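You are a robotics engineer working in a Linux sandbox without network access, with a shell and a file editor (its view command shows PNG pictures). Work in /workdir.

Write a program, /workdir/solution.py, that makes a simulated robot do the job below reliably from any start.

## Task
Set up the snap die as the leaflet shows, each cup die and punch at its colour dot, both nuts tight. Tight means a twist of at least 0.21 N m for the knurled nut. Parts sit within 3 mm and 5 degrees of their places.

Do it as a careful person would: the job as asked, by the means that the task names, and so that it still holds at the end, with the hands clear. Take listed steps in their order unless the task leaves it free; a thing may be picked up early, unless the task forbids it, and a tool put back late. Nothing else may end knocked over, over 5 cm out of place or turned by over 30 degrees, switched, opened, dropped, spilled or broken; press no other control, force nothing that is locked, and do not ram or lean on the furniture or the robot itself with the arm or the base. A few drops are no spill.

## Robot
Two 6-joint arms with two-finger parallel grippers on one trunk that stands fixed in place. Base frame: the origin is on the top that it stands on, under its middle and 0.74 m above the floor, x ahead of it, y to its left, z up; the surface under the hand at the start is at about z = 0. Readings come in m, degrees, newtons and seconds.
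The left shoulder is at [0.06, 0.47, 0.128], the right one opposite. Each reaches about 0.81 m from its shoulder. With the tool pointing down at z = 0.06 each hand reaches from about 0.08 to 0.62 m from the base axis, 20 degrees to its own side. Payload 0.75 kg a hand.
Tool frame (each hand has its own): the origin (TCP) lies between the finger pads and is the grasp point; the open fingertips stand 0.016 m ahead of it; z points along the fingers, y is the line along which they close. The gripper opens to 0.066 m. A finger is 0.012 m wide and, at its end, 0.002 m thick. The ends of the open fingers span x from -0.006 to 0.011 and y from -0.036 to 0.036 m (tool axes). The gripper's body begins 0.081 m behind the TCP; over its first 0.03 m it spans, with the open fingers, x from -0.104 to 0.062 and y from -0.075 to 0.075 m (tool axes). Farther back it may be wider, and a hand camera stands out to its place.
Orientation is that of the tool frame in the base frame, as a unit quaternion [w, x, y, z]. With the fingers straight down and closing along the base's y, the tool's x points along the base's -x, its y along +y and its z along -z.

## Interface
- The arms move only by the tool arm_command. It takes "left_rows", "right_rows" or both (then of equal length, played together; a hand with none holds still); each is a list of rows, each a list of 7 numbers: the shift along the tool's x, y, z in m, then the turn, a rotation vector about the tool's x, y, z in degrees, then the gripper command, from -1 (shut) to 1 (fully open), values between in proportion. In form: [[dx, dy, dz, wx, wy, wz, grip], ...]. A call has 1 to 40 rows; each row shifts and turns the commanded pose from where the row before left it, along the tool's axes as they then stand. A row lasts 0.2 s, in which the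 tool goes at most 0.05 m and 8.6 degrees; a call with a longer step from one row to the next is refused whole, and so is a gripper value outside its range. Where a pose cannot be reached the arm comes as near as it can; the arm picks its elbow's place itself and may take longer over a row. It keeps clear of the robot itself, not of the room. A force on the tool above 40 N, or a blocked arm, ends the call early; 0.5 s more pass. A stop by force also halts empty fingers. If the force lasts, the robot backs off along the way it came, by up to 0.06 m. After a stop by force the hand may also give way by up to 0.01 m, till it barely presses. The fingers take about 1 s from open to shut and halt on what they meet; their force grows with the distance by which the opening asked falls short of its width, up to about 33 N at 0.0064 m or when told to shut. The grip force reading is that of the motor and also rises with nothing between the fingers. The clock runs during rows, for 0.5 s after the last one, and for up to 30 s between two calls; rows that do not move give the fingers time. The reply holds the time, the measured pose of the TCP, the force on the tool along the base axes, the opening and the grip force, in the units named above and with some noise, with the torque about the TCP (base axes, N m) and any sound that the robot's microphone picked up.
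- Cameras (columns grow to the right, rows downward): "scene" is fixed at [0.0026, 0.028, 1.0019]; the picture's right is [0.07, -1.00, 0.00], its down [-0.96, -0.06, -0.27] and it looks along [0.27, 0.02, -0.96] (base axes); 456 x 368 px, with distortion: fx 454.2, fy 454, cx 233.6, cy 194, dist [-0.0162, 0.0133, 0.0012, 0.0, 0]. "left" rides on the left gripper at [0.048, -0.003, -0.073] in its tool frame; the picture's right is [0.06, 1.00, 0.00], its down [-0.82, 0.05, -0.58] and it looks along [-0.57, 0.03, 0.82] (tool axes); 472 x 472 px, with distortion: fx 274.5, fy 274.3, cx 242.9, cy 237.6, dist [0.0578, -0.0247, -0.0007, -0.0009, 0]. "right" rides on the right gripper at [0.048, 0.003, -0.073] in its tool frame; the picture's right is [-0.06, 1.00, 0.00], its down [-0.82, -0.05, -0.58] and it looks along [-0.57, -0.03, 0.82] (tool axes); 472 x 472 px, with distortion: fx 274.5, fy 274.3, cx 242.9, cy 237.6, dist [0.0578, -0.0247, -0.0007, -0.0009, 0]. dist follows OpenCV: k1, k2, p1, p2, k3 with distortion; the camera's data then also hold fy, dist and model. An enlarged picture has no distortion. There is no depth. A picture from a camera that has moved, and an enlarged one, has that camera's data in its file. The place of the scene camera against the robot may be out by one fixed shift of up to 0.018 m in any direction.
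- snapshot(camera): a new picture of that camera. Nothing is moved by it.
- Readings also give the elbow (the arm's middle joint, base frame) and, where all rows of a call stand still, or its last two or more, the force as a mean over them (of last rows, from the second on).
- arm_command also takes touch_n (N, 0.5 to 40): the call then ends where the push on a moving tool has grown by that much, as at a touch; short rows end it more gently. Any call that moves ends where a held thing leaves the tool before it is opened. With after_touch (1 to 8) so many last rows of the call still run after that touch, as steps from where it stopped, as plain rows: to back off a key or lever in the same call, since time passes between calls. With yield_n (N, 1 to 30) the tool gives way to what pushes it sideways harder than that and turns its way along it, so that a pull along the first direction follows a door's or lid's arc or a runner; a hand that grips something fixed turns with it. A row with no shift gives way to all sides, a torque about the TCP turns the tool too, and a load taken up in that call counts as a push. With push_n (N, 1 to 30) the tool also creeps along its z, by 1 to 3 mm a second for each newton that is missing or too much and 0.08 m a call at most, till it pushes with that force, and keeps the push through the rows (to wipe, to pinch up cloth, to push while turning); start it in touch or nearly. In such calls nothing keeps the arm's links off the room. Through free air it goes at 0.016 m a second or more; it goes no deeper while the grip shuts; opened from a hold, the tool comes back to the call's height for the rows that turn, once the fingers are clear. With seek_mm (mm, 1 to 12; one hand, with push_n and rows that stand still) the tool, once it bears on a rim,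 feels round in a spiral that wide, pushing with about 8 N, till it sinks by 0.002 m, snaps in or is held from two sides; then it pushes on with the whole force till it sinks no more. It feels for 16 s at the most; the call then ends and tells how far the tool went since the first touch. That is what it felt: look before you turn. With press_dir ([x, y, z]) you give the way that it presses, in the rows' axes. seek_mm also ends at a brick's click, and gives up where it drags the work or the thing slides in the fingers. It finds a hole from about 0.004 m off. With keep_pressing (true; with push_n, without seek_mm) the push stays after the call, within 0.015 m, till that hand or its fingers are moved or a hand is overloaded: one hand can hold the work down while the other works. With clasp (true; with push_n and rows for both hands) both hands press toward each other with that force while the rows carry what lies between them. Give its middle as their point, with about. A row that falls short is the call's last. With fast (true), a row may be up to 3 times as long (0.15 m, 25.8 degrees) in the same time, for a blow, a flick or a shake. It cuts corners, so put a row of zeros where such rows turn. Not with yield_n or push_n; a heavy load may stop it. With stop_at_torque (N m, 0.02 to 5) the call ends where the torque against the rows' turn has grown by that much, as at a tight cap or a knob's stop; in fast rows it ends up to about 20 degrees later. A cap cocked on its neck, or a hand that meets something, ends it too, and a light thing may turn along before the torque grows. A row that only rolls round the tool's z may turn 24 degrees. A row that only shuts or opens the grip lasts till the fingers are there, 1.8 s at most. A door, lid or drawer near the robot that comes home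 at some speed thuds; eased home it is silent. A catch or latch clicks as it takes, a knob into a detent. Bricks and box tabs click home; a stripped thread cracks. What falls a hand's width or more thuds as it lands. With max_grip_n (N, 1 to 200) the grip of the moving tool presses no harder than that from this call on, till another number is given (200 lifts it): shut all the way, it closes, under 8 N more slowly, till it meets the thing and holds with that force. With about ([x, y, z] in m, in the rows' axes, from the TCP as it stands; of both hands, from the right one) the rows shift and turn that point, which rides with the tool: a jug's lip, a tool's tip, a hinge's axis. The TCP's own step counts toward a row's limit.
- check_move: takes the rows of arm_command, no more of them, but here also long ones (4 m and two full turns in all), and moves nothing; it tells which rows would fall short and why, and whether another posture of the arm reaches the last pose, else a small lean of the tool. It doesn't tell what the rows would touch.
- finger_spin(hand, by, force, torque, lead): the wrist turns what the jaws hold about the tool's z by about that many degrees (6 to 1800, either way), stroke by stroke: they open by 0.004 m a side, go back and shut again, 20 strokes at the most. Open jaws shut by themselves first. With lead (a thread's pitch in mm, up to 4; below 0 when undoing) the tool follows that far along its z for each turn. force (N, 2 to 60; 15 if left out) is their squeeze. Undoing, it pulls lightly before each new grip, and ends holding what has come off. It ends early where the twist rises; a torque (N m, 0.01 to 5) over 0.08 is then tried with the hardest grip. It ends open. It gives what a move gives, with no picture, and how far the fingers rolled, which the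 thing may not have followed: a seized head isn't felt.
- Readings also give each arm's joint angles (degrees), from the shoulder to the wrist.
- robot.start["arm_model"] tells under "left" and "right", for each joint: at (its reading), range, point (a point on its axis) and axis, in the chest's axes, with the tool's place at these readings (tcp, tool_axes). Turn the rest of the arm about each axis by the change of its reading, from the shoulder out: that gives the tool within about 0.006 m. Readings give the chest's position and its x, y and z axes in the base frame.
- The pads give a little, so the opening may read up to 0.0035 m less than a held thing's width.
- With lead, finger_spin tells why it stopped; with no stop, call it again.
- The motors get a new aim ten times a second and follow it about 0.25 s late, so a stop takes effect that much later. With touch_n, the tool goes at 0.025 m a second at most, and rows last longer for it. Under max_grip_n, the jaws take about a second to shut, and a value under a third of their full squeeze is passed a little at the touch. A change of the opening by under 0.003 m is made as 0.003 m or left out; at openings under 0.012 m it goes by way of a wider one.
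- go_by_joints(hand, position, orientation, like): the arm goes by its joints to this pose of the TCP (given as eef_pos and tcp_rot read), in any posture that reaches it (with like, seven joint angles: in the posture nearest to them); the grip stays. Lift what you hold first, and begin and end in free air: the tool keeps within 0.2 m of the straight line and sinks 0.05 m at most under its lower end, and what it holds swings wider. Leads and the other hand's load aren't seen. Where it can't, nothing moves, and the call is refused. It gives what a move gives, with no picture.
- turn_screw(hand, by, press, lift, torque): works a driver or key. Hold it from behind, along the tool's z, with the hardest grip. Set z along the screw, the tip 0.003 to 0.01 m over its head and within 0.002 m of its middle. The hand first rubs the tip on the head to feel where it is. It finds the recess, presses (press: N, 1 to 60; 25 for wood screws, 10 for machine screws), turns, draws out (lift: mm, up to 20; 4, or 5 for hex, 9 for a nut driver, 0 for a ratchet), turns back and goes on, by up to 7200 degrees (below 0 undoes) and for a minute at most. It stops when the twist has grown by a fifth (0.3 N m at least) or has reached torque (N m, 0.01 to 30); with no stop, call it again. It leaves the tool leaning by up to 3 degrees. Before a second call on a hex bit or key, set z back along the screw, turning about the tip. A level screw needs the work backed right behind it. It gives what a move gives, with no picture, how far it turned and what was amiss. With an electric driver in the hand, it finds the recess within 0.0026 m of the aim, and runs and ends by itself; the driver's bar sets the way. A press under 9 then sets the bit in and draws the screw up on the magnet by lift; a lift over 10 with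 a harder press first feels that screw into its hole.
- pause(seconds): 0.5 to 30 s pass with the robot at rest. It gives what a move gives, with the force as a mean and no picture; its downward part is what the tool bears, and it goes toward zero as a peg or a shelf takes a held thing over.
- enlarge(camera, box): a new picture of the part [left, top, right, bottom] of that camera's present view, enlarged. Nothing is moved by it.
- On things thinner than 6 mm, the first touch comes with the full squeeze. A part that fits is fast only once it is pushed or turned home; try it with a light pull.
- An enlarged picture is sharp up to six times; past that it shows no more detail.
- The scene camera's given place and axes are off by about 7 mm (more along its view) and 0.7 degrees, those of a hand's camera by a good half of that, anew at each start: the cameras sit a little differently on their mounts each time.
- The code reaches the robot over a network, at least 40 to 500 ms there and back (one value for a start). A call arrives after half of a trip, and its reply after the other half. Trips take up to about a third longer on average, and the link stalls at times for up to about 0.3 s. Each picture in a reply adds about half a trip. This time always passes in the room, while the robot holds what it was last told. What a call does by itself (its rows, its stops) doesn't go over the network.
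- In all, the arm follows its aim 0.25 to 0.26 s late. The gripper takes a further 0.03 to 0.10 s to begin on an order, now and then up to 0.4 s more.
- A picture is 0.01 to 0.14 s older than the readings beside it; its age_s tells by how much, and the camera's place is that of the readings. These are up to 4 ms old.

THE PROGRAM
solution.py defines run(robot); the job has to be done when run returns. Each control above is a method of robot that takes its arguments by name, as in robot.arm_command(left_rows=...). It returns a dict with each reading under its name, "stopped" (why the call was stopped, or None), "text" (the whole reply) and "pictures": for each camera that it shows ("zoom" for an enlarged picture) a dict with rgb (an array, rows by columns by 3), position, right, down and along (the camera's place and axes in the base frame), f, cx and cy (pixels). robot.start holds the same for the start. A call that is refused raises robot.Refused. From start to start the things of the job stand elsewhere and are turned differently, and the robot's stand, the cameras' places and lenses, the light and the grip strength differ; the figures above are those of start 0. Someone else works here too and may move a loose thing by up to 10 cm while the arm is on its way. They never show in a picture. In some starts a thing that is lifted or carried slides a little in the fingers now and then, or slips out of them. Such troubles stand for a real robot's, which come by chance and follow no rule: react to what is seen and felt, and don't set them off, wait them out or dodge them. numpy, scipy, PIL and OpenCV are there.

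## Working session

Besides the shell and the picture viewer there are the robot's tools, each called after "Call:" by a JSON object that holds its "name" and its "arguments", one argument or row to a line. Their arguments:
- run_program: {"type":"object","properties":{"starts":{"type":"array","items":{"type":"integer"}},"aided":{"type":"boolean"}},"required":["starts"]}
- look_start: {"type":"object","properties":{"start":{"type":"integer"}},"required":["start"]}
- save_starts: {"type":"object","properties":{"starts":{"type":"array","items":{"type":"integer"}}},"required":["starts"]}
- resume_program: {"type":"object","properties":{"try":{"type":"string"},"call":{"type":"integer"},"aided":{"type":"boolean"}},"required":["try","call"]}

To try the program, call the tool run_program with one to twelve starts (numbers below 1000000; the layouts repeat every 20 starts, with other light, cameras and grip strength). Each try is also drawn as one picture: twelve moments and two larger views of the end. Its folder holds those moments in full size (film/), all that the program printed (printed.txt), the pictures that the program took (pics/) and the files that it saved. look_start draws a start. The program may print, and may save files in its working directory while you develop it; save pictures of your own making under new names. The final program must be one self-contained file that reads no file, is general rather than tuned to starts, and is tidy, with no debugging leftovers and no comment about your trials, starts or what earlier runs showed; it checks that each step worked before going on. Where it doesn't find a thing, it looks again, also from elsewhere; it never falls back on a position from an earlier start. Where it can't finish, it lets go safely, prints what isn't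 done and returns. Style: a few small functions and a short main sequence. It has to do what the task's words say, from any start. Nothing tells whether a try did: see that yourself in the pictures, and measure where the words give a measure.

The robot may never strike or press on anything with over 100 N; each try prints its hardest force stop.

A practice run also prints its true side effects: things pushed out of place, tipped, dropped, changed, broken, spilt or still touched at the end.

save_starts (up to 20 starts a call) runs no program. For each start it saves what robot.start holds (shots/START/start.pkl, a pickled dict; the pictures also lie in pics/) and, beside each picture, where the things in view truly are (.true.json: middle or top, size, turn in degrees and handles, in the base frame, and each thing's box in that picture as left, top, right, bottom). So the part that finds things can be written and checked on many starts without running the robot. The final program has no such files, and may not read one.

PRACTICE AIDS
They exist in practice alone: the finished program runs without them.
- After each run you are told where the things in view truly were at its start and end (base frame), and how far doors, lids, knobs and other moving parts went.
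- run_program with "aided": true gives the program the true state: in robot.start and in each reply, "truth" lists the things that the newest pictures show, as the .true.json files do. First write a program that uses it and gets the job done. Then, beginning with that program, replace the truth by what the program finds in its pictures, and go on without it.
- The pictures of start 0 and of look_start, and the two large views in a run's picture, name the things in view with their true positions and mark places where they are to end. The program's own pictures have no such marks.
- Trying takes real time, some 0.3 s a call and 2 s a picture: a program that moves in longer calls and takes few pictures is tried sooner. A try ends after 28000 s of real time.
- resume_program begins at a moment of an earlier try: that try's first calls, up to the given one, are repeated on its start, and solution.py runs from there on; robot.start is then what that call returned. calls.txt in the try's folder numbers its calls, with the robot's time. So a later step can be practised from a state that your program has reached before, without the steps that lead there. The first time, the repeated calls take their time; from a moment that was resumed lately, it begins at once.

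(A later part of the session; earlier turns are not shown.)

Call:
{"name": "run_program", "arguments": {
  "starts": [2009,2015,1037,2008,2011,2012,2014,2016,2017,2018,2019,2020],
  "aided": true
}}

```text
start 2009: the program ran to its end; ended at 1117 s after 462 calls; force stops 0; side effects: none; picture: runs/043_start2009/film.png
truly, at the start (base frame, m): cup die middle [0.23, 0.223, 0.022], turned 101.0 degrees; snap punch middle [0.314, -0.347, 0.034], turned -25.0 degrees; cup die middle [0.262, 0.145, 0.022], turned -99.0 degrees; snap punch middle [0.417, -0.208, 0.034], turned -61.0 degrees; cup die middle [0.237, 0.305, 0.022], turned -30.0 degrees; snap punch middle [0.426, -0.318, 0.034], turned -12.0 degrees; die spring middle [0.401, 0.296, 0.032], turned -69.0 degrees; die spring middle [0.391, 0.128, 0.032], turned -124.0 degrees; edge guide middle [0.132, -0.046, 0.007], turned 110.0 degrees; punch plate middle [0.435, -0.045, 0.025], turned -90.0 degrees; knurled nut middle [0.213, -0.214, 0.016], turned -107.0 degrees; knurled nut middle [0.26, -0.306, 0.016], turned -100.0 degrees; die bolster middle [0.315, -0.045, 0.057], turned -90.0 degrees; snap die kit board middle [0.345, -0.045, 0.025], turned -90.0 degrees; snap die leaflet middle [0.618, -0.025, 0.133], turned -88.0 degrees
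truly, at the end (base frame, m): cup die middle [0.307, -0.011, 0.033], turned 52.0 degrees; snap punch middle [0.307, -0.011, 0.079], turned -85.0 degrees; cup die middle [0.307, -0.046, 0.033], turned 29.0 degrees; snap punch middle [0.307, -0.045, 0.079], turned -43.0 degrees; cup die middle [0.307, -0.079, 0.033], turned -164.0 degrees; snap punch middle [0.306, -0.079, 0.079], turned -24.0 degrees; die spring middle [0.307, 0.04, 0.053], turned -67.0 degrees; die spring middle [0.307, -0.13, 0.053], turned -139.0 degrees; edge guide middle [0.344, -0.045, 0.038], turned 90.0 degrees; punch plate middle [0.307, -0.045, 0.084], turned -90.0 degrees; knurled nut middle [0.307, 0.04, 0.099], turned 127.0 degrees; knurled nut middle [0.307, -0.13, 0.099], turned -109.0 degrees; orange t-shirt middle [0.351, -0.568, 0.038], its own corners (two of the hem, then the upper outer ends) [[0.359, -0.648, 0.006], [0.347, -0.577, 0.005], [0.449, -0.519, 0.005], [0.275, -0.623, 0.005]], the middle of its top edge [0.375, -0.481, 0.012], 20% lying open; pressing basket middle [0.36, -0.572, 0.05], turned 0.0 degrees; die bolster middle [0.315, -0.045, 0.057], turned -90.0 degrees; snap die kit board middle [0.345, -0.045, 0.025], turned -90.0 degrees
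The snap die is set up.

start 2015: the program ran to its end; ended at 3785 s after 1394 calls; force stops 1, the hardest at 42 N; side effects: none; picture: runs/043_start2015/film.png
truly, at the start (base frame, m): cup die middle [0.285, 0.18, 0.024], turned -90.0 degrees; snap punch middle [0.352, -0.334, 0.034], turned -19.0 degrees; cup die middle [0.218, 0.151, 0.022], turned 169.0 degrees; snap punch middle [0.41, -0.137, 0.034], turned -86.0 degrees; cup die middle [0.253, 0.323, 0.022], turned -62.0 degrees; snap punch middle [0.439, -0.285, 0.034], turned -72.0 degrees; die spring middle [0.436, 0.268, 0.032], turned -109.0 degrees; die spring middle [0.349, 0.145, 0.032], turned 65.0 degrees; edge guide middle [0.204, -0.113, 0.016], turned 144.0 degrees; punch plate middle [0.474, 0.042, 0.021], turned -88.0 degrees; knurled nut middle [0.263, -0.19, 0.016], turned -25.0 degrees; knurled nut middle [0.236, -0.24, 0.016], turned -167.0 degrees; die bolster middle [0.315, -0.045, 0.057], turned -90.0 degrees; snap die kit board middle [0.345, -0.045, 0.025], turned -90.0 degrees; snap die leaflet middle [0.612, -0.045, 0.133], turned -90.0 degrees
truly, at the end (base frame, m): cup die middle [0.306, -0.01, 0.033], turned -104.0 degrees; snap punch middle [0.305, -0.011, 0.079], turned 82.0 degrees; cup die middle [0.305, -0.045, 0.033], turned 165.0 degrees; snap punch middle [0.305, -0.045, 0.079], turned 54.0 degrees; cup die middle [0.305, -0.079, 0.033], turned -72.0 degrees; snap punch middle [0.305, -0.079, 0.079], turned -6.0 degrees; die spring middle [0.305, 0.04, 0.053], turned -140.0 degrees; die spring middle [0.305, -0.129, 0.053], turned 31.0 degrees; edge guide middle [0.342, -0.044, 0.038], turned 90.0 degrees; punch plate middle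 [0.305, -0.045, 0.084], turned -90.0 degrees; knurled nut middle [0.305, 0.041, 0.099], turned -63.0 degrees; knurled nut middle [0.305, -0.129, 0.099], turned -154.0 degrees; orange t-shirt middle [0.351, -0.568, 0.038], its own corners (two of the hem, then the upper outer ends) [[0.359, -0.648, 0.006], [0.347, -0.577, 0.005], [0.449, -0.519, 0.005], [0.275, -0.623, 0.005]], the middle of its top edge [0.375, -0.481, 0.012], 20% lying open; pressing basket middle [0.36, -0.572, 0.05], turned 0.0 degrees; die bolster middle [0.313, -0.044, 0.057], turned -90.0 degrees; snap die kit board middle [0.345, -0.045, 0.025], turned -90.0 degrees
nut: the arm was stopped on its way
nut: it slipped out of the fingers
nut: it did not go in
nut: the grip missed it on its post
nut: it is not where it was
nut: the fingers met something
nut: the grip missed
nut: it is not where it was
nut: the fingers met something
nut: the fingers met something
nut: the fingers met something
nut: it is not where it was
The snap die is set up.

start 1037: the program ran to its end; ended at 1112 s after 474 calls; force stops 0; side effects: none; picture: runs/043_start1037/film.png
truly, at the start (base frame, m): cup die middle [0.158, 0.116, 0.013], turned 93.0 degrees; snap punch middle [0.307, -0.39, 0.034], turned 85.0 degrees; cup die middle [0.208, 0.092, 0.022], turned 95.0 degrees; snap punch middle [0.309, -0.209, 0.034], turned -84.0 degrees; cup die middle [0.197, 0.233, 0.022], turned 28.0 degrees; snap punch middle [0.355, -0.339, 0.034], turned 116.0 degrees; die spring middle [0.459, 0.271, 0.032], turned -43.0 degrees; die spring middle [0.366, 0.133, 0.032], turned 115.0 degrees; edge guide middle [0.145, -0.007, 0.007], turned 106.0 degrees; punch plate middle [0.427, -0.063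, 0.025], turned 103.0 degrees; knurled nut middle [0.221, -0.174, 0.016], turned -47.0 degrees; knurled nut middle [0.187, -0.316, 0.016], turned -49.0 degrees; die bolster middle [0.315, -0.045, 0.057], turned -90.0 degrees; snap die kit board middle [0.345, -0.045, 0.025], turned -90.0 degrees; snap die leaflet middle [0.621, -0.123, 0.133], turned -89.0 degrees
truly, at the end (base frame, m): cup die middle [0.306, -0.011, 0.033], turned -160.0 degrees; snap punch middle [0.306, -0.011, 0.079], turned 44.0 degrees; cup die middle [0.306, -0.045, 0.033], turned 46.0 degrees; snap punch middle [0.306, -0.045, 0.079], turned -67.0 degrees; cup die middle [0.307, -0.079, 0.033], turned -73.0 degrees; snap punch middle [0.307, -0.079, 0.079], turned 156.0 degrees; die spring middle [0.307, 0.04, 0.053], turned -52.0 degrees; die spring middle [0.307, -0.13, 0.053], turned 93.0 degrees; edge guide middle [0.343, -0.045, 0.038], turned 90.0 degrees; punch plate middle [0.306, -0.045, 0.084], turned 90.0 degrees; knurled nut middle [0.307, 0.04, 0.099], turned -165.0 degrees; knurled nut middle [0.307, -0.13, 0.099], turned -59.0 degrees; orange t-shirt middle [0.351, -0.568, 0.038], its own corners (two of the hem, then the upper outer ends) [[0.359, -0.648, 0.006], [0.347, -0.577, 0.005], [0.449, -0.519, 0.005], [0.275, -0.623, 0.005]], the middle of its top edge [0.375, -0.481, 0.012], 20% lying open; pressing basket middle [0.36, -0.572, 0.05], turned 0.0 degrees; die bolster middle [0.315, -0.045, 0.057], turned -90.0 degrees; snap die kit board middle [0.345, -0.045, 0.025], turned -90.0 degrees
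The snap die is set up.

start 2008: the program ran to its end; ended at 1727 s after 578 calls; force stops 0; side effects: none; picture: runs/043_start2008/film.png
truly, at the start (base frame, m): cup die middle [0.178, 0.252, 0.013], turned 93.0 degrees; snap punch middle [0.419, -0.327, 0.034], turned -112.0 degrees; cup die middle [0.146, 0.168, 0.013], turned 52.0 degrees; snap punch middle [0.384, -0.116, 0.034], turned -166.0 degrees; cup die middle [0.282, 0.366, 0.022], turned 156.0 degrees; snap punch middle [0.347, -0.291, 0.034], turned 128.0 degrees; die spring middle [0.342, 0.332, 0.032], turned -77.0 degrees; die spring middle [0.34, 0.276, 0.032], turned 155.0 degrees; edge guide middle [0.169, -0.008, 0.007], turned -88.0 degrees; punch plate middle [0.464, -0.051, 0.024], turned 88.0 degrees; knurled nut middle [0.212, -0.17, 0.016], turned -23.0 degrees; knurled nut middle [0.292, -0.28, 0.016], turned -76.0 degrees; die bolster middle [0.315, 0.005, 0.057], turned -90.0 degrees; snap die kit board middle [0.345, 0.005, 0.025], turned -90.0 degrees; snap die leaflet middle [0.623, 0.034, 0.133], turned -90.0 degrees
truly, at the end (base frame, m): cup die middle [0.307, 0.039, 0.033], turned 94.0 degrees; snap punch middle [0.306, 0.038, 0.079], turned 175.0 degrees; cup die middle [0.307, 0.005, 0.033], turned -6.0 degrees; snap punch middle [0.306, 0.005, 0.079], turned -146.0 degrees; cup die middle [0.307, -0.029, 0.033], turned -145.0 degrees; snap punch middle [0.307, -0.029, 0.079], turned -171.0 degrees; die spring middle [0.308, 0.09, 0.053], turned -78.0 degrees; die spring middle [0.306, -0.08, 0.053], turned 33.0 degrees; punch plate middle [0.306, 0.005, 0.084], turned 90.0 degrees; knurled nut middle [0.307, 0.09, 0.099], turned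 -90.0 degrees; knurled nut middle [0.307, -0.08, 0.099], turned -98.0 degrees; orange t-shirt middle [0.351, -0.518, 0.038], its own corners (two of the hem, then the upper outer ends) [[0.359, -0.598, 0.006], [0.347, -0.527, 0.005], [0.449, -0.469, 0.005], [0.275, -0.573, 0.005]], the middle of its top edge [0.375, -0.431, 0.012], 20% lying open; pressing basket middle [0.36, -0.522, 0.05], turned 0.0 degrees; die bolster middle [0.315, 0.005, 0.057], turned -90.0 degrees; snap die kit board middle [0.345, 0.005, 0.025], turned -90.0 degrees
edge guide: the fingers could not get at it
The snap die is set up.

start 2011: the program ran to its end; ended at 1244 s after 492 calls; force stops 0; side effects: none; picture: runs/043_start2011/film.png
truly, at the start (base frame, m): cup die middle [0.168, 0.185, 0.013], turned 131.0 degrees; snap punch middle [0.383, -0.402, 0.034], turned 23.0 degrees; cup die middle [0.278, 0.098, 0.022], turned -33.0 degrees; snap punch middle [0.328, -0.179, 0.034], turned -25.0 degrees; cup die middle [0.219, 0.254, 0.022], turned 65.0 degrees; snap punch middle [0.364, -0.32, 0.036], turned 139.0 degrees; die spring middle [0.339, 0.305, 0.032], turned 41.0 degrees; die spring middle [0.406, 0.203, 0.032], turned 16.0 degrees; edge guide middle [0.23, -0.243, 0.016], turned -99.0 degrees; punch plate middle [0.456, -0.18, 0.022], turned -84.0 degrees; knurled nut middle [0.175, -0.241, 0.011], turned -47.0 degrees; knurled nut middle [0.293, -0.337, 0.016], turned 59.0 degrees; die bolster middle [0.315, -0.045, 0.057], turned -90.0 degrees; snap die kit board middle [0.345, -0.045, 0.025], turned -90.0 degrees; snap die leaflet middle [0.612, -0.045, 0.133], turned -90.0 degrees
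truly, at the end (base frame, m): cup die middle [0.307, -0.011, 0.033], turned 59.0 degrees; snap punch middle [0.306, -0.012, 0.079], turned 10.0 degrees; cup die middle [0.307, -0.046, 0.033], turned -1.0 degrees; snap punch middle [0.307, -0.045, 0.079], turned 4.0 degrees; cup die middle [0.307, -0.08, 0.033], turned -45.0 degrees; snap punch middle [0.306, -0.079, 0.079], turned 139.0 degrees; die spring middle [0.307, 0.039, 0.053], turned 53.0 degrees; die spring middle [0.306, -0.13, 0.053], turned -15.0 degrees; edge guide middle [0.344, -0.045, 0.038], turned -90.0 degrees; punch plate middle [0.306, -0.045, 0.084], turned -90.0 degrees; knurled nut middle [0.307, 0.039, 0.099], turned 147.0 degrees; knurled nut middle [0.306, -0.131, 0.099], turned -7.0 degrees; orange t-shirt middle [0.351, -0.568, 0.038], its own corners (two of the hem, then the upper outer ends) [[0.359, -0.648, 0.006], [0.347, -0.577, 0.005], [0.449, -0.519, 0.005], [0.275, -0.623, 0.005]], the middle of its top edge [0.375, -0.481, 0.012], 20% lying open; pressing basket middle [0.36, -0.572, 0.05], turned 0.0 degrees; die bolster middle [0.315, -0.046, 0.057], turned -90.0 degrees; snap die kit board middle [0.345, -0.045, 0.025], turned -90.0 degrees
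The snap die is set up.

start 2012: the program ran to its end; ended at 1066 s after 438 calls; force stops 0; side effects: none; picture: runs/043_start2012/film.png
truly, at the start (base frame, m): cup die middle [0.197, 0.17, 0.022], turned 20.0 degrees; snap punch middle [0.344, -0.36, 0.034], turned -10.0 degrees; cup die middle [0.254, 0.122, 0.022], turned 170.0 degrees; snap punch middle [0.43, -0.198, 0.034], turned 64.0 degrees; cup die middle [0.274, 0.28, 0.022], turned 119.0 degrees; snap punch middle [0.312, -0.28, 0.034], turned 18.0 degrees; die spring middle [0.325, 0.336, 0.032], turned 36.0 degrees; die spring middle [0.401, 0.154, 0.032], turned -123.0 degrees; edge guide middle [0.176, -0.185, 0.015], turned -40.0 degrees; punch plate middle [0.435, 0.009, 0.025], turned 85.0 degrees; knurled nut middle [0.285, -0.225, 0.016], turned -90.0 degrees; knurled nut middle [0.256, -0.33, 0.016], turned 173.0 degrees; die bolster middle [0.315, -0.045, 0.057], turned -90.0 degrees; snap die kit board middle [0.345, -0.045, 0.025], turned -90.0 degrees; snap die leaflet middle [0.612, -0.045, 0.133], turned -90.0 degrees
truly, at the end (base frame, m): cup die middle [0.306, -0.011, 0.033], turned 13.0 degrees; snap punch middle [0.306, -0.011, 0.079], turned -74.0 degrees; cup die middle [0.306, -0.045, 0.033], turned 104.0 degrees; snap punch middle [0.306, -0.045, 0.079], turned 74.0 degrees; cup die middle [0.306, -0.079, 0.033], turned 16.0 degrees; snap punch middle [0.307, -0.079, 0.079], turned 17.0 degrees; die spring middle [0.306, 0.04, 0.053], turned 46.0 degrees; edge guide middle [0.343, -0.045, 0.038], turned 90.0 degrees; punch plate middle [0.306, -0.045, 0.084], turned 90.0 degrees; knurled nut middle [0.307, 0.04, 0.099], turned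 -118.0 degrees; knurled nut middle [0.306, -0.13, 0.099], turned 106.0 degrees; orange t-shirt middle [0.351, -0.568, 0.038], its own corners (two of the hem, then the upper outer ends) [[0.359, -0.648, 0.006], [0.347, -0.577, 0.005], [0.449, -0.519, 0.005], [0.275, -0.623, 0.005]], the middle of its top edge [0.375, -0.481, 0.012], 20% lying open; pressing basket middle [0.36, -0.572, 0.05], turned 0.0 degrees; die bolster middle [0.315, -0.045, 0.057], turned -90.0 degrees; snap die kit board middle [0.345, -0.045, 0.025], turned -90.0 degrees
The snap die is set up.

start 2014: the program ran to its end; ended at 1077 s after 441 calls; force stops 0; side effects: none; picture: runs/043_start2014/film.png
truly, at the start (base frame, m): cup die middle [0.239, 0.22, 0.022], turned -115.0 degrees; snap punch middle [0.343, -0.335, 0.034], turned 20.0 degrees; cup die middle [0.141, 0.104, 0.013], turned 44.0 degrees; snap punch middle [0.436, -0.183, 0.034], turned -71.0 degrees; cup die middle [0.249, 0.301, 0.022], turned 28.0 degrees; snap punch middle [0.44, -0.267, 0.034], turned -150.0 degrees; die spring middle [0.477, 0.25, 0.032], turned -153.0 degrees; die spring middle [0.329, 0.175, 0.032], turned -76.0 degrees; edge guide middle [0.111, -0.095, 0.007], turned -114.0 degrees; punch plate middle [0.435, -0.045, 0.025], turned -90.0 degrees; knurled nut middle [0.284, -0.244, 0.016], turned 139.0 degrees; knurled nut middle [0.285, -0.295, 0.016], turned -90.0 degrees; die bolster middle [0.315, -0.045, 0.057], turned -90.0 degrees; snap die kit board middle [0.345, -0.045, 0.025], turned -90.0 degrees; snap die leaflet middle [0.612, -0.045, 0.133], turned -90.0 degrees
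truly, at the end (base frame, m): cup die middle [0.306, -0.011, 0.033], turned 154.0 degrees; snap punch middle [0.306, -0.011, 0.079], turned 122.0 degrees; cup die middle [0.307, -0.045, 0.033], turned 75.0 degrees; snap punch middle [0.307, -0.045, 0.079], turned -51.0 degrees; cup die middle [0.307, -0.079, 0.033], turned -103.0 degrees; snap punch middle [0.306, -0.079, 0.079], turned -148.0 degrees; die spring middle [0.306, 0.039, 0.053], turned -143.0 degrees; die spring middle [0.306, -0.131, 0.053], turned -68.0 degrees; edge guide middle [0.343, -0.045, 0.038], turned -90.0 degrees; punch plate middle [0.306, -0.045, 0.084], turned -90.0 degrees; knurled nut middle [0.307, 0.04, 0.099], turned -114.0 degrees; knurled nut middle [0.306, -0.13, 0.099], turned -115.0 degrees; orange t-shirt middle [0.351, -0.568, 0.038], its own corners (two of the hem, then the upper outer ends) [[0.359, -0.648, 0.006], [0.347, -0.577, 0.005], [0.449, -0.519, 0.005], [0.275, -0.623, 0.005]], the middle of its top edge [0.375, -0.481, 0.012], 20% lying open; pressing basket middle [0.36, -0.572, 0.05], turned 0.0 degrees; die bolster middle [0.315, -0.045, 0.057], turned -90.0 degrees; snap die kit board middle [0.345, -0.045, 0.025], turned -90.0 degrees
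The snap die is set up.

start 2016: the program ran to its end; ended at 1327 s after 495 calls; force stops 0; side effects: none; picture: runs/043_start2016/film.png
truly, at the start (base frame, m): cup die middle [0.255, 0.135, 0.022], turned -99.0 degrees; snap punch middle [0.332, -0.419, 0.034], turned 94.0 degrees; cup die middle [0.189, 0.107, 0.022], turned -71.0 degrees; snap punch middle [0.42, -0.229, 0.034], turned -33.0 degrees; cup die middle [0.228, 0.265, 0.022], turned -84.0 degrees; snap punch middle [0.359, -0.327, 0.034], turned 147.0 degrees; die spring middle [0.348, 0.282, 0.032], turned -139.0 degrees; die spring middle [0.325, 0.131, 0.032], turned 169.0 degrees; edge guide middle [0.179, 0.013, 0.014], turned -74.0 degrees; punch plate middle [0.439, 0.003, 0.024], turned -100.0 degrees; knurled nut middle [0.214, -0.216, 0.016], turned 139.0 degrees; knurled nut middle [0.218, -0.271, 0.016], turned 27.0 degrees; die bolster middle [0.315, -0.045, 0.057], turned -90.0 degrees; snap die kit board middle [0.345, -0.045, 0.025], turned -90.0 degrees; snap die leaflet middle [0.62, -0.03, 0.133], turned -89.0 degrees
truly, at the end (base frame, m): cup die middle [0.306, -0.011, 0.033], turned -154.0 degrees; snap punch middle [0.307, -0.011, 0.079], turned 71.0 degrees; cup die middle [0.306, -0.045, 0.033], turned -151.0 degrees; snap punch middle [0.306, -0.045, 0.079], turned -53.0 degrees; cup die middle [0.306, -0.079, 0.033], turned 157.0 degrees; snap punch middle [0.307, -0.079, 0.079], turned -171.0 degrees; die spring middle [0.306, 0.04, 0.053], turned -136.0 degrees; die spring middle [0.306, -0.13, 0.053], turned 107.0 degrees; edge guide middle [0.343, -0.045, 0.038], turned -90.0 degrees; punch plate middle [0.307, -0.045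, 0.084], turned -90.0 degrees; knurled nut middle [0.306, 0.04, 0.099], turned 47.0 degrees; knurled nut middle [0.306, -0.13, 0.099], turned -42.0 degrees; orange t-shirt middle [0.351, -0.568, 0.038], its own corners (two of the hem, then the upper outer ends) [[0.359, -0.648, 0.006], [0.347, -0.577, 0.005], [0.449, -0.519, 0.005], [0.275, -0.623, 0.005]], the middle of its top edge [0.375, -0.481, 0.012], 20% lying open; pressing basket middle [0.36, -0.572, 0.05], turned 0.0 degrees; die bolster middle [0.314, -0.045, 0.057], turned -90.0 degrees; snap die kit board middle [0.345, -0.045, 0.025], turned -90.0 degrees
nut: it slipped out of the fingers
nut: it slipped out of the fingers
The snap die is set up.

start 2017: the program ran to its end; ended at 1084 s after 461 calls; force stops 0; side effects: none; picture: runs/043_start2017/film.png
truly, at the start (base frame, m): cup die middle [0.158, 0.116, 0.013], turned 93.0 degrees; snap punch middle [0.307, -0.39, 0.034], turned 85.0 degrees; cup die middle [0.208, 0.092, 0.022], turned 95.0 degrees; snap punch middle [0.309, -0.209, 0.034], turned -84.0 degrees; cup die middle [0.197, 0.233, 0.022], turned 28.0 degrees; snap punch middle [0.355, -0.339, 0.034], turned 116.0 degrees; die spring middle [0.459, 0.271, 0.032], turned -43.0 degrees; die spring middle [0.366, 0.133, 0.032], turned 115.0 degrees; edge guide middle [0.145, -0.007, 0.007], turned 106.0 degrees; punch plate middle [0.427, -0.063, 0.025], turned 103.0 degrees; knurled nut middle [0.221, -0.174, 0.016], turned -47.0 degrees; knurled nut middle [0.187, -0.316, 0.016], turned -49.0 degrees; die bolster middle [0.315, -0.045, 0.057], turned -90.0 degrees; snap die kit board middle [0.345, -0.045, 0.025], turned -90.0 degrees; snap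 die leaflet middle [0.621, -0.123, 0.133], turned -89.0 degrees
truly, at the end (base frame, m): cup die middle [0.308, -0.011, 0.033], turned 107.0 degrees; snap punch middle [0.308, -0.012, 0.079], turned 45.0 degrees; cup die middle [0.308, -0.045, 0.033], turned -15.0 degrees; snap punch middle [0.308, -0.045, 0.079], turned -105.0 degrees; cup die middle [0.307, -0.079, 0.033], turned -75.0 degrees; snap punch middle [0.308, -0.079, 0.079], turned 133.0 degrees; die spring middle [0.308, 0.04, 0.053], turned -41.0 degrees; die spring middle [0.308, -0.13, 0.053], turned 98.0 degrees; edge guide middle [0.344, -0.045, 0.038], turned 90.0 degrees; punch plate middle [0.308, -0.045, 0.084], turned 90.0 degrees; knurled nut middle [0.308, 0.04, 0.099], turned -70.0 degrees; knurled nut middle [0.307, -0.13, 0.099], turned -108.0 degrees; orange t-shirt middle [0.351, -0.568, 0.038], its own corners (two of the hem, then the upper outer ends) [[0.359, -0.648, 0.006], [0.347, -0.577, 0.005], [0.449, -0.519, 0.005], [0.275, -0.623, 0.005]], the middle of its top edge [0.375, -0.481, 0.012], 20% lying open; pressing basket middle [0.36, -0.572, 0.05], turned 0.0 degrees; die bolster middle [0.316, -0.045, 0.057], turned -90.0 degrees; snap die kit board middle [0.345, -0.045, 0.025], turned -90.0 degrees
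nut: the grip missed
nut: it is not where it was
The snap die is set up.

start 2018: the program ran to its end; ended at 1137 s after 443 calls; force stops 0; side effects: none; picture: runs/043_start2018/film.png
truly, at the start (base frame, m): cup die middle [0.175, 0.18, 0.013], turned 43.0 degrees; snap punch middle [0.313, -0.362, 0.034], turned -99.0 degrees; cup die middle [0.197, 0.11, 0.022], turned 66.0 degrees; snap punch middle [0.333, -0.244, 0.034], turned 68.0 degrees; cup die middle [0.296, 0.303, 0.022], turned -138.0 degrees; snap punch middle [0.339, -0.305, 0.034], turned 176.0 degrees; die spring middle [0.487, 0.227, 0.032], turned -167.0 degrees; die spring middle [0.394, 0.118, 0.032], turned 149.0 degrees; edge guide middle [0.183, -0.044, 0.016], turned 151.0 degrees; punch plate middle [0.442, -0.131, 0.024], turned 100.0 degrees; knurled nut middle [0.158, -0.241, 0.007], turned 147.0 degrees; knurled nut middle [0.242, -0.321, 0.016], turned 3.0 degrees; die bolster middle [0.315, -0.045, 0.057], turned -90.0 degrees; snap die kit board middle [0.345, -0.045, 0.025], turned -90.0 degrees; snap die leaflet middle [0.621, -0.072, 0.133], turned -90.0 degrees
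truly, at the end (base frame, m): cup die middle [0.307, -0.011, 0.033], turned 61.0 degrees; snap punch middle [0.306, -0.011, 0.079], turned -127.0 degrees; cup die middle [0.307, -0.045, 0.033], turned 23.0 degrees; snap punch middle [0.306, -0.046, 0.079], turned 85.0 degrees; cup die middle [0.307, -0.079, 0.033], turned 123.0 degrees; snap punch middle [0.306, -0.079, 0.079], turned 173.0 degrees; die spring middle [0.306, 0.04, 0.053], turned -168.0 degrees; edge guide middle [0.343, -0.045, 0.038], turned -90.0 degrees; punch plate middle [0.306, -0.045, 0.084], turned 90.0 degrees; knurled nut middle [0.307, 0.04, 0.099], turned 38.0 degrees; knurled nut middle [0.307, -0.13, 0.099], turned -23.0 degrees; orange t-shirt middle [0.351, -0.568, 0.038], its own corners (two of the hem, then the upper outer ends) [[0.359, -0.648, 0.006], [0.347, -0.577, 0.005], [0.449, -0.519, 0.005], [0.275, -0.623, 0.005]], the middle of its top edge [0.375, -0.481, 0.012], 20% lying open; pressing basket middle [0.36, -0.572, 0.05], turned 0.0 degrees; die bolster middle [0.315, -0.045, 0.057], turned -90.0 degrees; snap die kit board middle [0.345, -0.045, 0.025], turned -90.0 degrees
The snap die is set up.

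start 2019: the program ran to its end; ended at 1110 s after 441 calls; force stops 0; side effects: none; picture: runs/043_start2019/film.png
truly, at the start (base frame, m): cup die middle [0.228, 0.136, 0.022], turned 123.0 degrees; cup die middle [0.175, 0.097, 0.013], turned -34.0 degrees; snap punch middle [0.333, -0.18, 0.034], turned 69.0 degrees; cup die middle [0.204, 0.196, 0.022], turned -34.0 degrees; snap punch middle [0.331, -0.279, 0.034], turned 116.0 degrees; die spring middle [0.314, 0.324, 0.032], turned -85.0 degrees; die spring middle [0.354, 0.112, 0.032], turned -4.0 degrees; edge guide middle [0.186, -0.134, 0.016], turned 177.0 degrees; punch plate middle [0.414, 0.006, 0.025], turned -79.0 degrees; knurled nut middle [0.279, -0.206, 0.016], turned -94.0 degrees; knurled nut middle [0.198, -0.268, 0.016], turned -115.0 degrees; die bolster middle [0.315, -0.045, 0.057], turned -90.0 degrees; snap die kit board middle [0.345, -0.045, 0.025], turned -90.0 degrees; snap die leaflet middle [0.616, -0.044, 0.133], turned -89.0 degrees
truly, at the end (base frame, m): cup die middle [0.307, -0.011, 0.033], turned 124.0 degrees; snap punch middle [0.307, -0.01, 0.079], turned 62.0 degrees; cup die middle [0.307, -0.045, 0.033], turned -83.0 degrees; snap punch middle [0.307, -0.044, 0.079], turned 75.0 degrees; cup die middle [0.307, -0.079, 0.033], turned -142.0 degrees; snap punch middle [0.307, -0.078, 0.079], turned 114.0 degrees; die spring middle [0.306, 0.04, 0.053], turned -65.0 degrees; die spring middle [0.307, -0.13, 0.053], turned -33.0 degrees; edge guide middle [0.344, -0.045, 0.038], turned -90.0 degrees; punch plate middle [0.307, -0.045, 0.084], turned -90.0 degrees; knurled nut middle [0.307, 0.04, 0.099], turned -175.0 degrees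; knurled nut middle [0.307, -0.13, 0.099], turned -140.0 degrees; orange t-shirt middle [0.351, -0.568, 0.038], its own corners (two of the hem, then the upper outer ends) [[0.359, -0.648, 0.006], [0.347, -0.577, 0.005], [0.449, -0.519, 0.005], [0.275, -0.623, 0.005]], the middle of its top edge [0.375, -0.481, 0.012], 20% lying open; pressing basket middle [0.36, -0.572, 0.05], turned 0.0 degrees; die bolster middle [0.315, -0.045, 0.057], turned -90.0 degrees; snap die kit board middle [0.345, -0.045, 0.025], turned -90.0 degrees
The snap die is set up.

start 2020: the program ran to its end; ended at 1085 s after 466 calls; force stops 0; side effects: none; picture: runs/043_start2020/film.png
truly, at the start (base frame, m): cup die middle [0.196, 0.284, 0.022], turned 152.0 degrees; snap punch middle [0.438, -0.299, 0.034], turned -167.0 degrees; cup die middle [0.192, 0.234, 0.022], turned -62.0 degrees; snap punch middle [0.464, -0.149, 0.034], turned 179.0 degrees; cup die middle [0.219, 0.358, 0.022], turned 162.0 degrees; snap punch middle [0.33, -0.186, 0.034], turned 68.0 degrees; die spring middle [0.273, 0.184, 0.032], turned 10.0 degrees; die spring middle [0.359, 0.191, 0.032], turned -164.0 degrees; edge guide middle [0.165, -0.066, 0.013], turned -61.0 degrees; punch plate middle [0.417, 0.151, 0.023], turned 82.0 degrees; knurled nut middle [0.285, -0.125, 0.016], turned -90.0 degrees; knurled nut middle [0.251, -0.219, 0.016], turned -54.0 degrees; die bolster middle [0.315, 0.055, 0.057], turned -90.0 degrees; snap die kit board middle [0.345, 0.055, 0.025], turned -90.0 degrees; snap die leaflet middle [0.612, 0.055, 0.133], turned -90.0 degrees
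truly, at the end (base frame, m): cup die middle [0.307, 0.09, 0.033], turned 142.0 degrees; snap punch middle [0.306, 0.09, 0.079], turned -96.0 degrees; cup die middle [0.306, 0.056, 0.033], turned -48.0 degrees; snap punch middle [0.306, 0.056, 0.079], turned -161.0 degrees; cup die middle [0.306, 0.022, 0.033], turned 152.0 degrees; snap punch middle [0.306, 0.022, 0.079], turned 86.0 degrees; die spring middle [0.307, -0.029, 0.053], turned -18.0 degrees; die spring middle [0.306, 0.141, 0.053], turned -165.0 degrees; edge guide middle [0.343, 0.055, 0.038], turned -90.0 degrees; punch plate middle [0.306, 0.056, 0.084], turned 90.0 degrees; knurled nut middle [0.306, 0.14, 0.099], turned -118.0 degrees; knurled nut middle [0.307, -0.03, 0.099], turned -1.0 degrees; orange t-shirt middle [0.351, -0.468, 0.038], its own corners (two of the hem, then the upper outer ends) [[0.359, -0.548, 0.006], [0.347, -0.477, 0.005], [0.449, -0.419, 0.005], [0.275, -0.523, 0.005]], the middle of its top edge [0.375, -0.381, 0.012], 20% lying open; pressing basket middle [0.36, -0.472, 0.05], turned 0.0 degrees; die bolster middle [0.314, 0.055, 0.057], turned -90.0 degrees; snap die kit board middle [0.345, 0.055, 0.025], turned -90.0 degrees
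The snap die is set up.
```

```bash
cd /workdir; ls; ls runs | tail -15; wc -l src/*.py
```

```text
T5.pkl
__pycache__
aim.py
build.py
cal.pkl
data
dev.py
dl.py
dv.py
e2.py
e3.py
e4.py
e5.py
ed.py
efit.py
exp1.txt
exp_rel.py
final_038.py
fr.pkl
g1.py
g2.py
g3.py
g3.txt
g4.py
g5.py
g6.py
gv
hsv.pkl
jobs.txt
jobs2.log
jobs2.txt
jolt.py
lg.sh
mem.py
mkds.py
mkih.py
mkres.py
mktr.py
mont.py
o1
o2
pc.py
pics
prof
replay.py
rp.py
runs
sh.py
shots
show.py
solution.py
src
src_017
src_023
src_027
src_028
src_029pre
src_035
src_037
src_038
src_040
src_042
src_043
st.py
start0
state_035_start156_439.txt
state_039_start1015_468.txt
t1.py
t10.py
t11.py
t12.py
t13.py
t14.py
t15.py
t16.py
t17.py
t18.py
t19.py
t2.py
t20.py
t21.py
t22.py
t3.py
t30.py
t31.py
t32.py
t33.py
t34.py
t35.py
t36.py
t37.py
t38.py
t39.py
t4.py
t40.py
t41.py
t42.py
t43.py
t44.py
t45.py
t46.py
t47.py
t48.py
t49.py
t5.py
t50.py
t51.py
t52.py
t53.py
t54.py
t6.py
t60.py
t61.py
t62.py
t63.py
t64.py
t65.py
t7.py
t8.py
t9.py
th.py
th2.py
tr.py
truth.pkl
u1.py
u10.py
u11.py
u12.py
u13.py
u14.py
u15.py
u16.py
u17.py
u2.py
u3.py
u4.py
u5.py
u6.py
u7.py
u8.py
u9.py
v
x1.py
x2.py
xlib.py
042_start2010
042_start2013
042_start2015
043_start1037
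043_start2008
043_start2009
043_start2011
043_start2012
043_start2014
043_start2015
043_start2016
043_start2017
043_start2018
043_start2019
043_start2020
  254 src/a_shapes.py
  219 src/b_view.py
   79 src/c_model.py
  206 src/d_find.py
  217 src/e_arm.py
  153 src/f_plan.py
  218 src/g_bench.py
  443 src/h_job.py
 1789 total
```

```bash
cd /workdir; grep -nE '!!|leant|hardest|stopped|force' runs/043_start2015/log.txt | grep -v '!! cup' | cut -c1-190 | head -80; cat runs/043_start2015/printed.txt | head -40
```

```text
396:340/877   >> stopped in row 9 (left hand): the force on the tool passed its limit at 42 N (the readings are from after the stop); the commanded pose is now the measured one stopped in ro
397:340/877 TROUBLE the arm was stopped on its way
408:348/895   >> stopped in row 4 (left hand): the held thing left the tool; the commanded pose is now the measured one stopped in row 4 (left hand): the held thing left the tool; the comman
756:539/1443 !! bolster [-2.0 0.0 0.0]
nut: the arm was stopped on its way
nut: it slipped out of the fingers
nut: it did not go in
nut: the grip missed it on its post
nut: it is not where it was
nut: the fingers met something
nut: the grip missed
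nut: it is not where it was
nut: the fingers met something
nut: the fingers met something
nut: the fingers met something
nut: it is not where it was
The snap die is set up.
```

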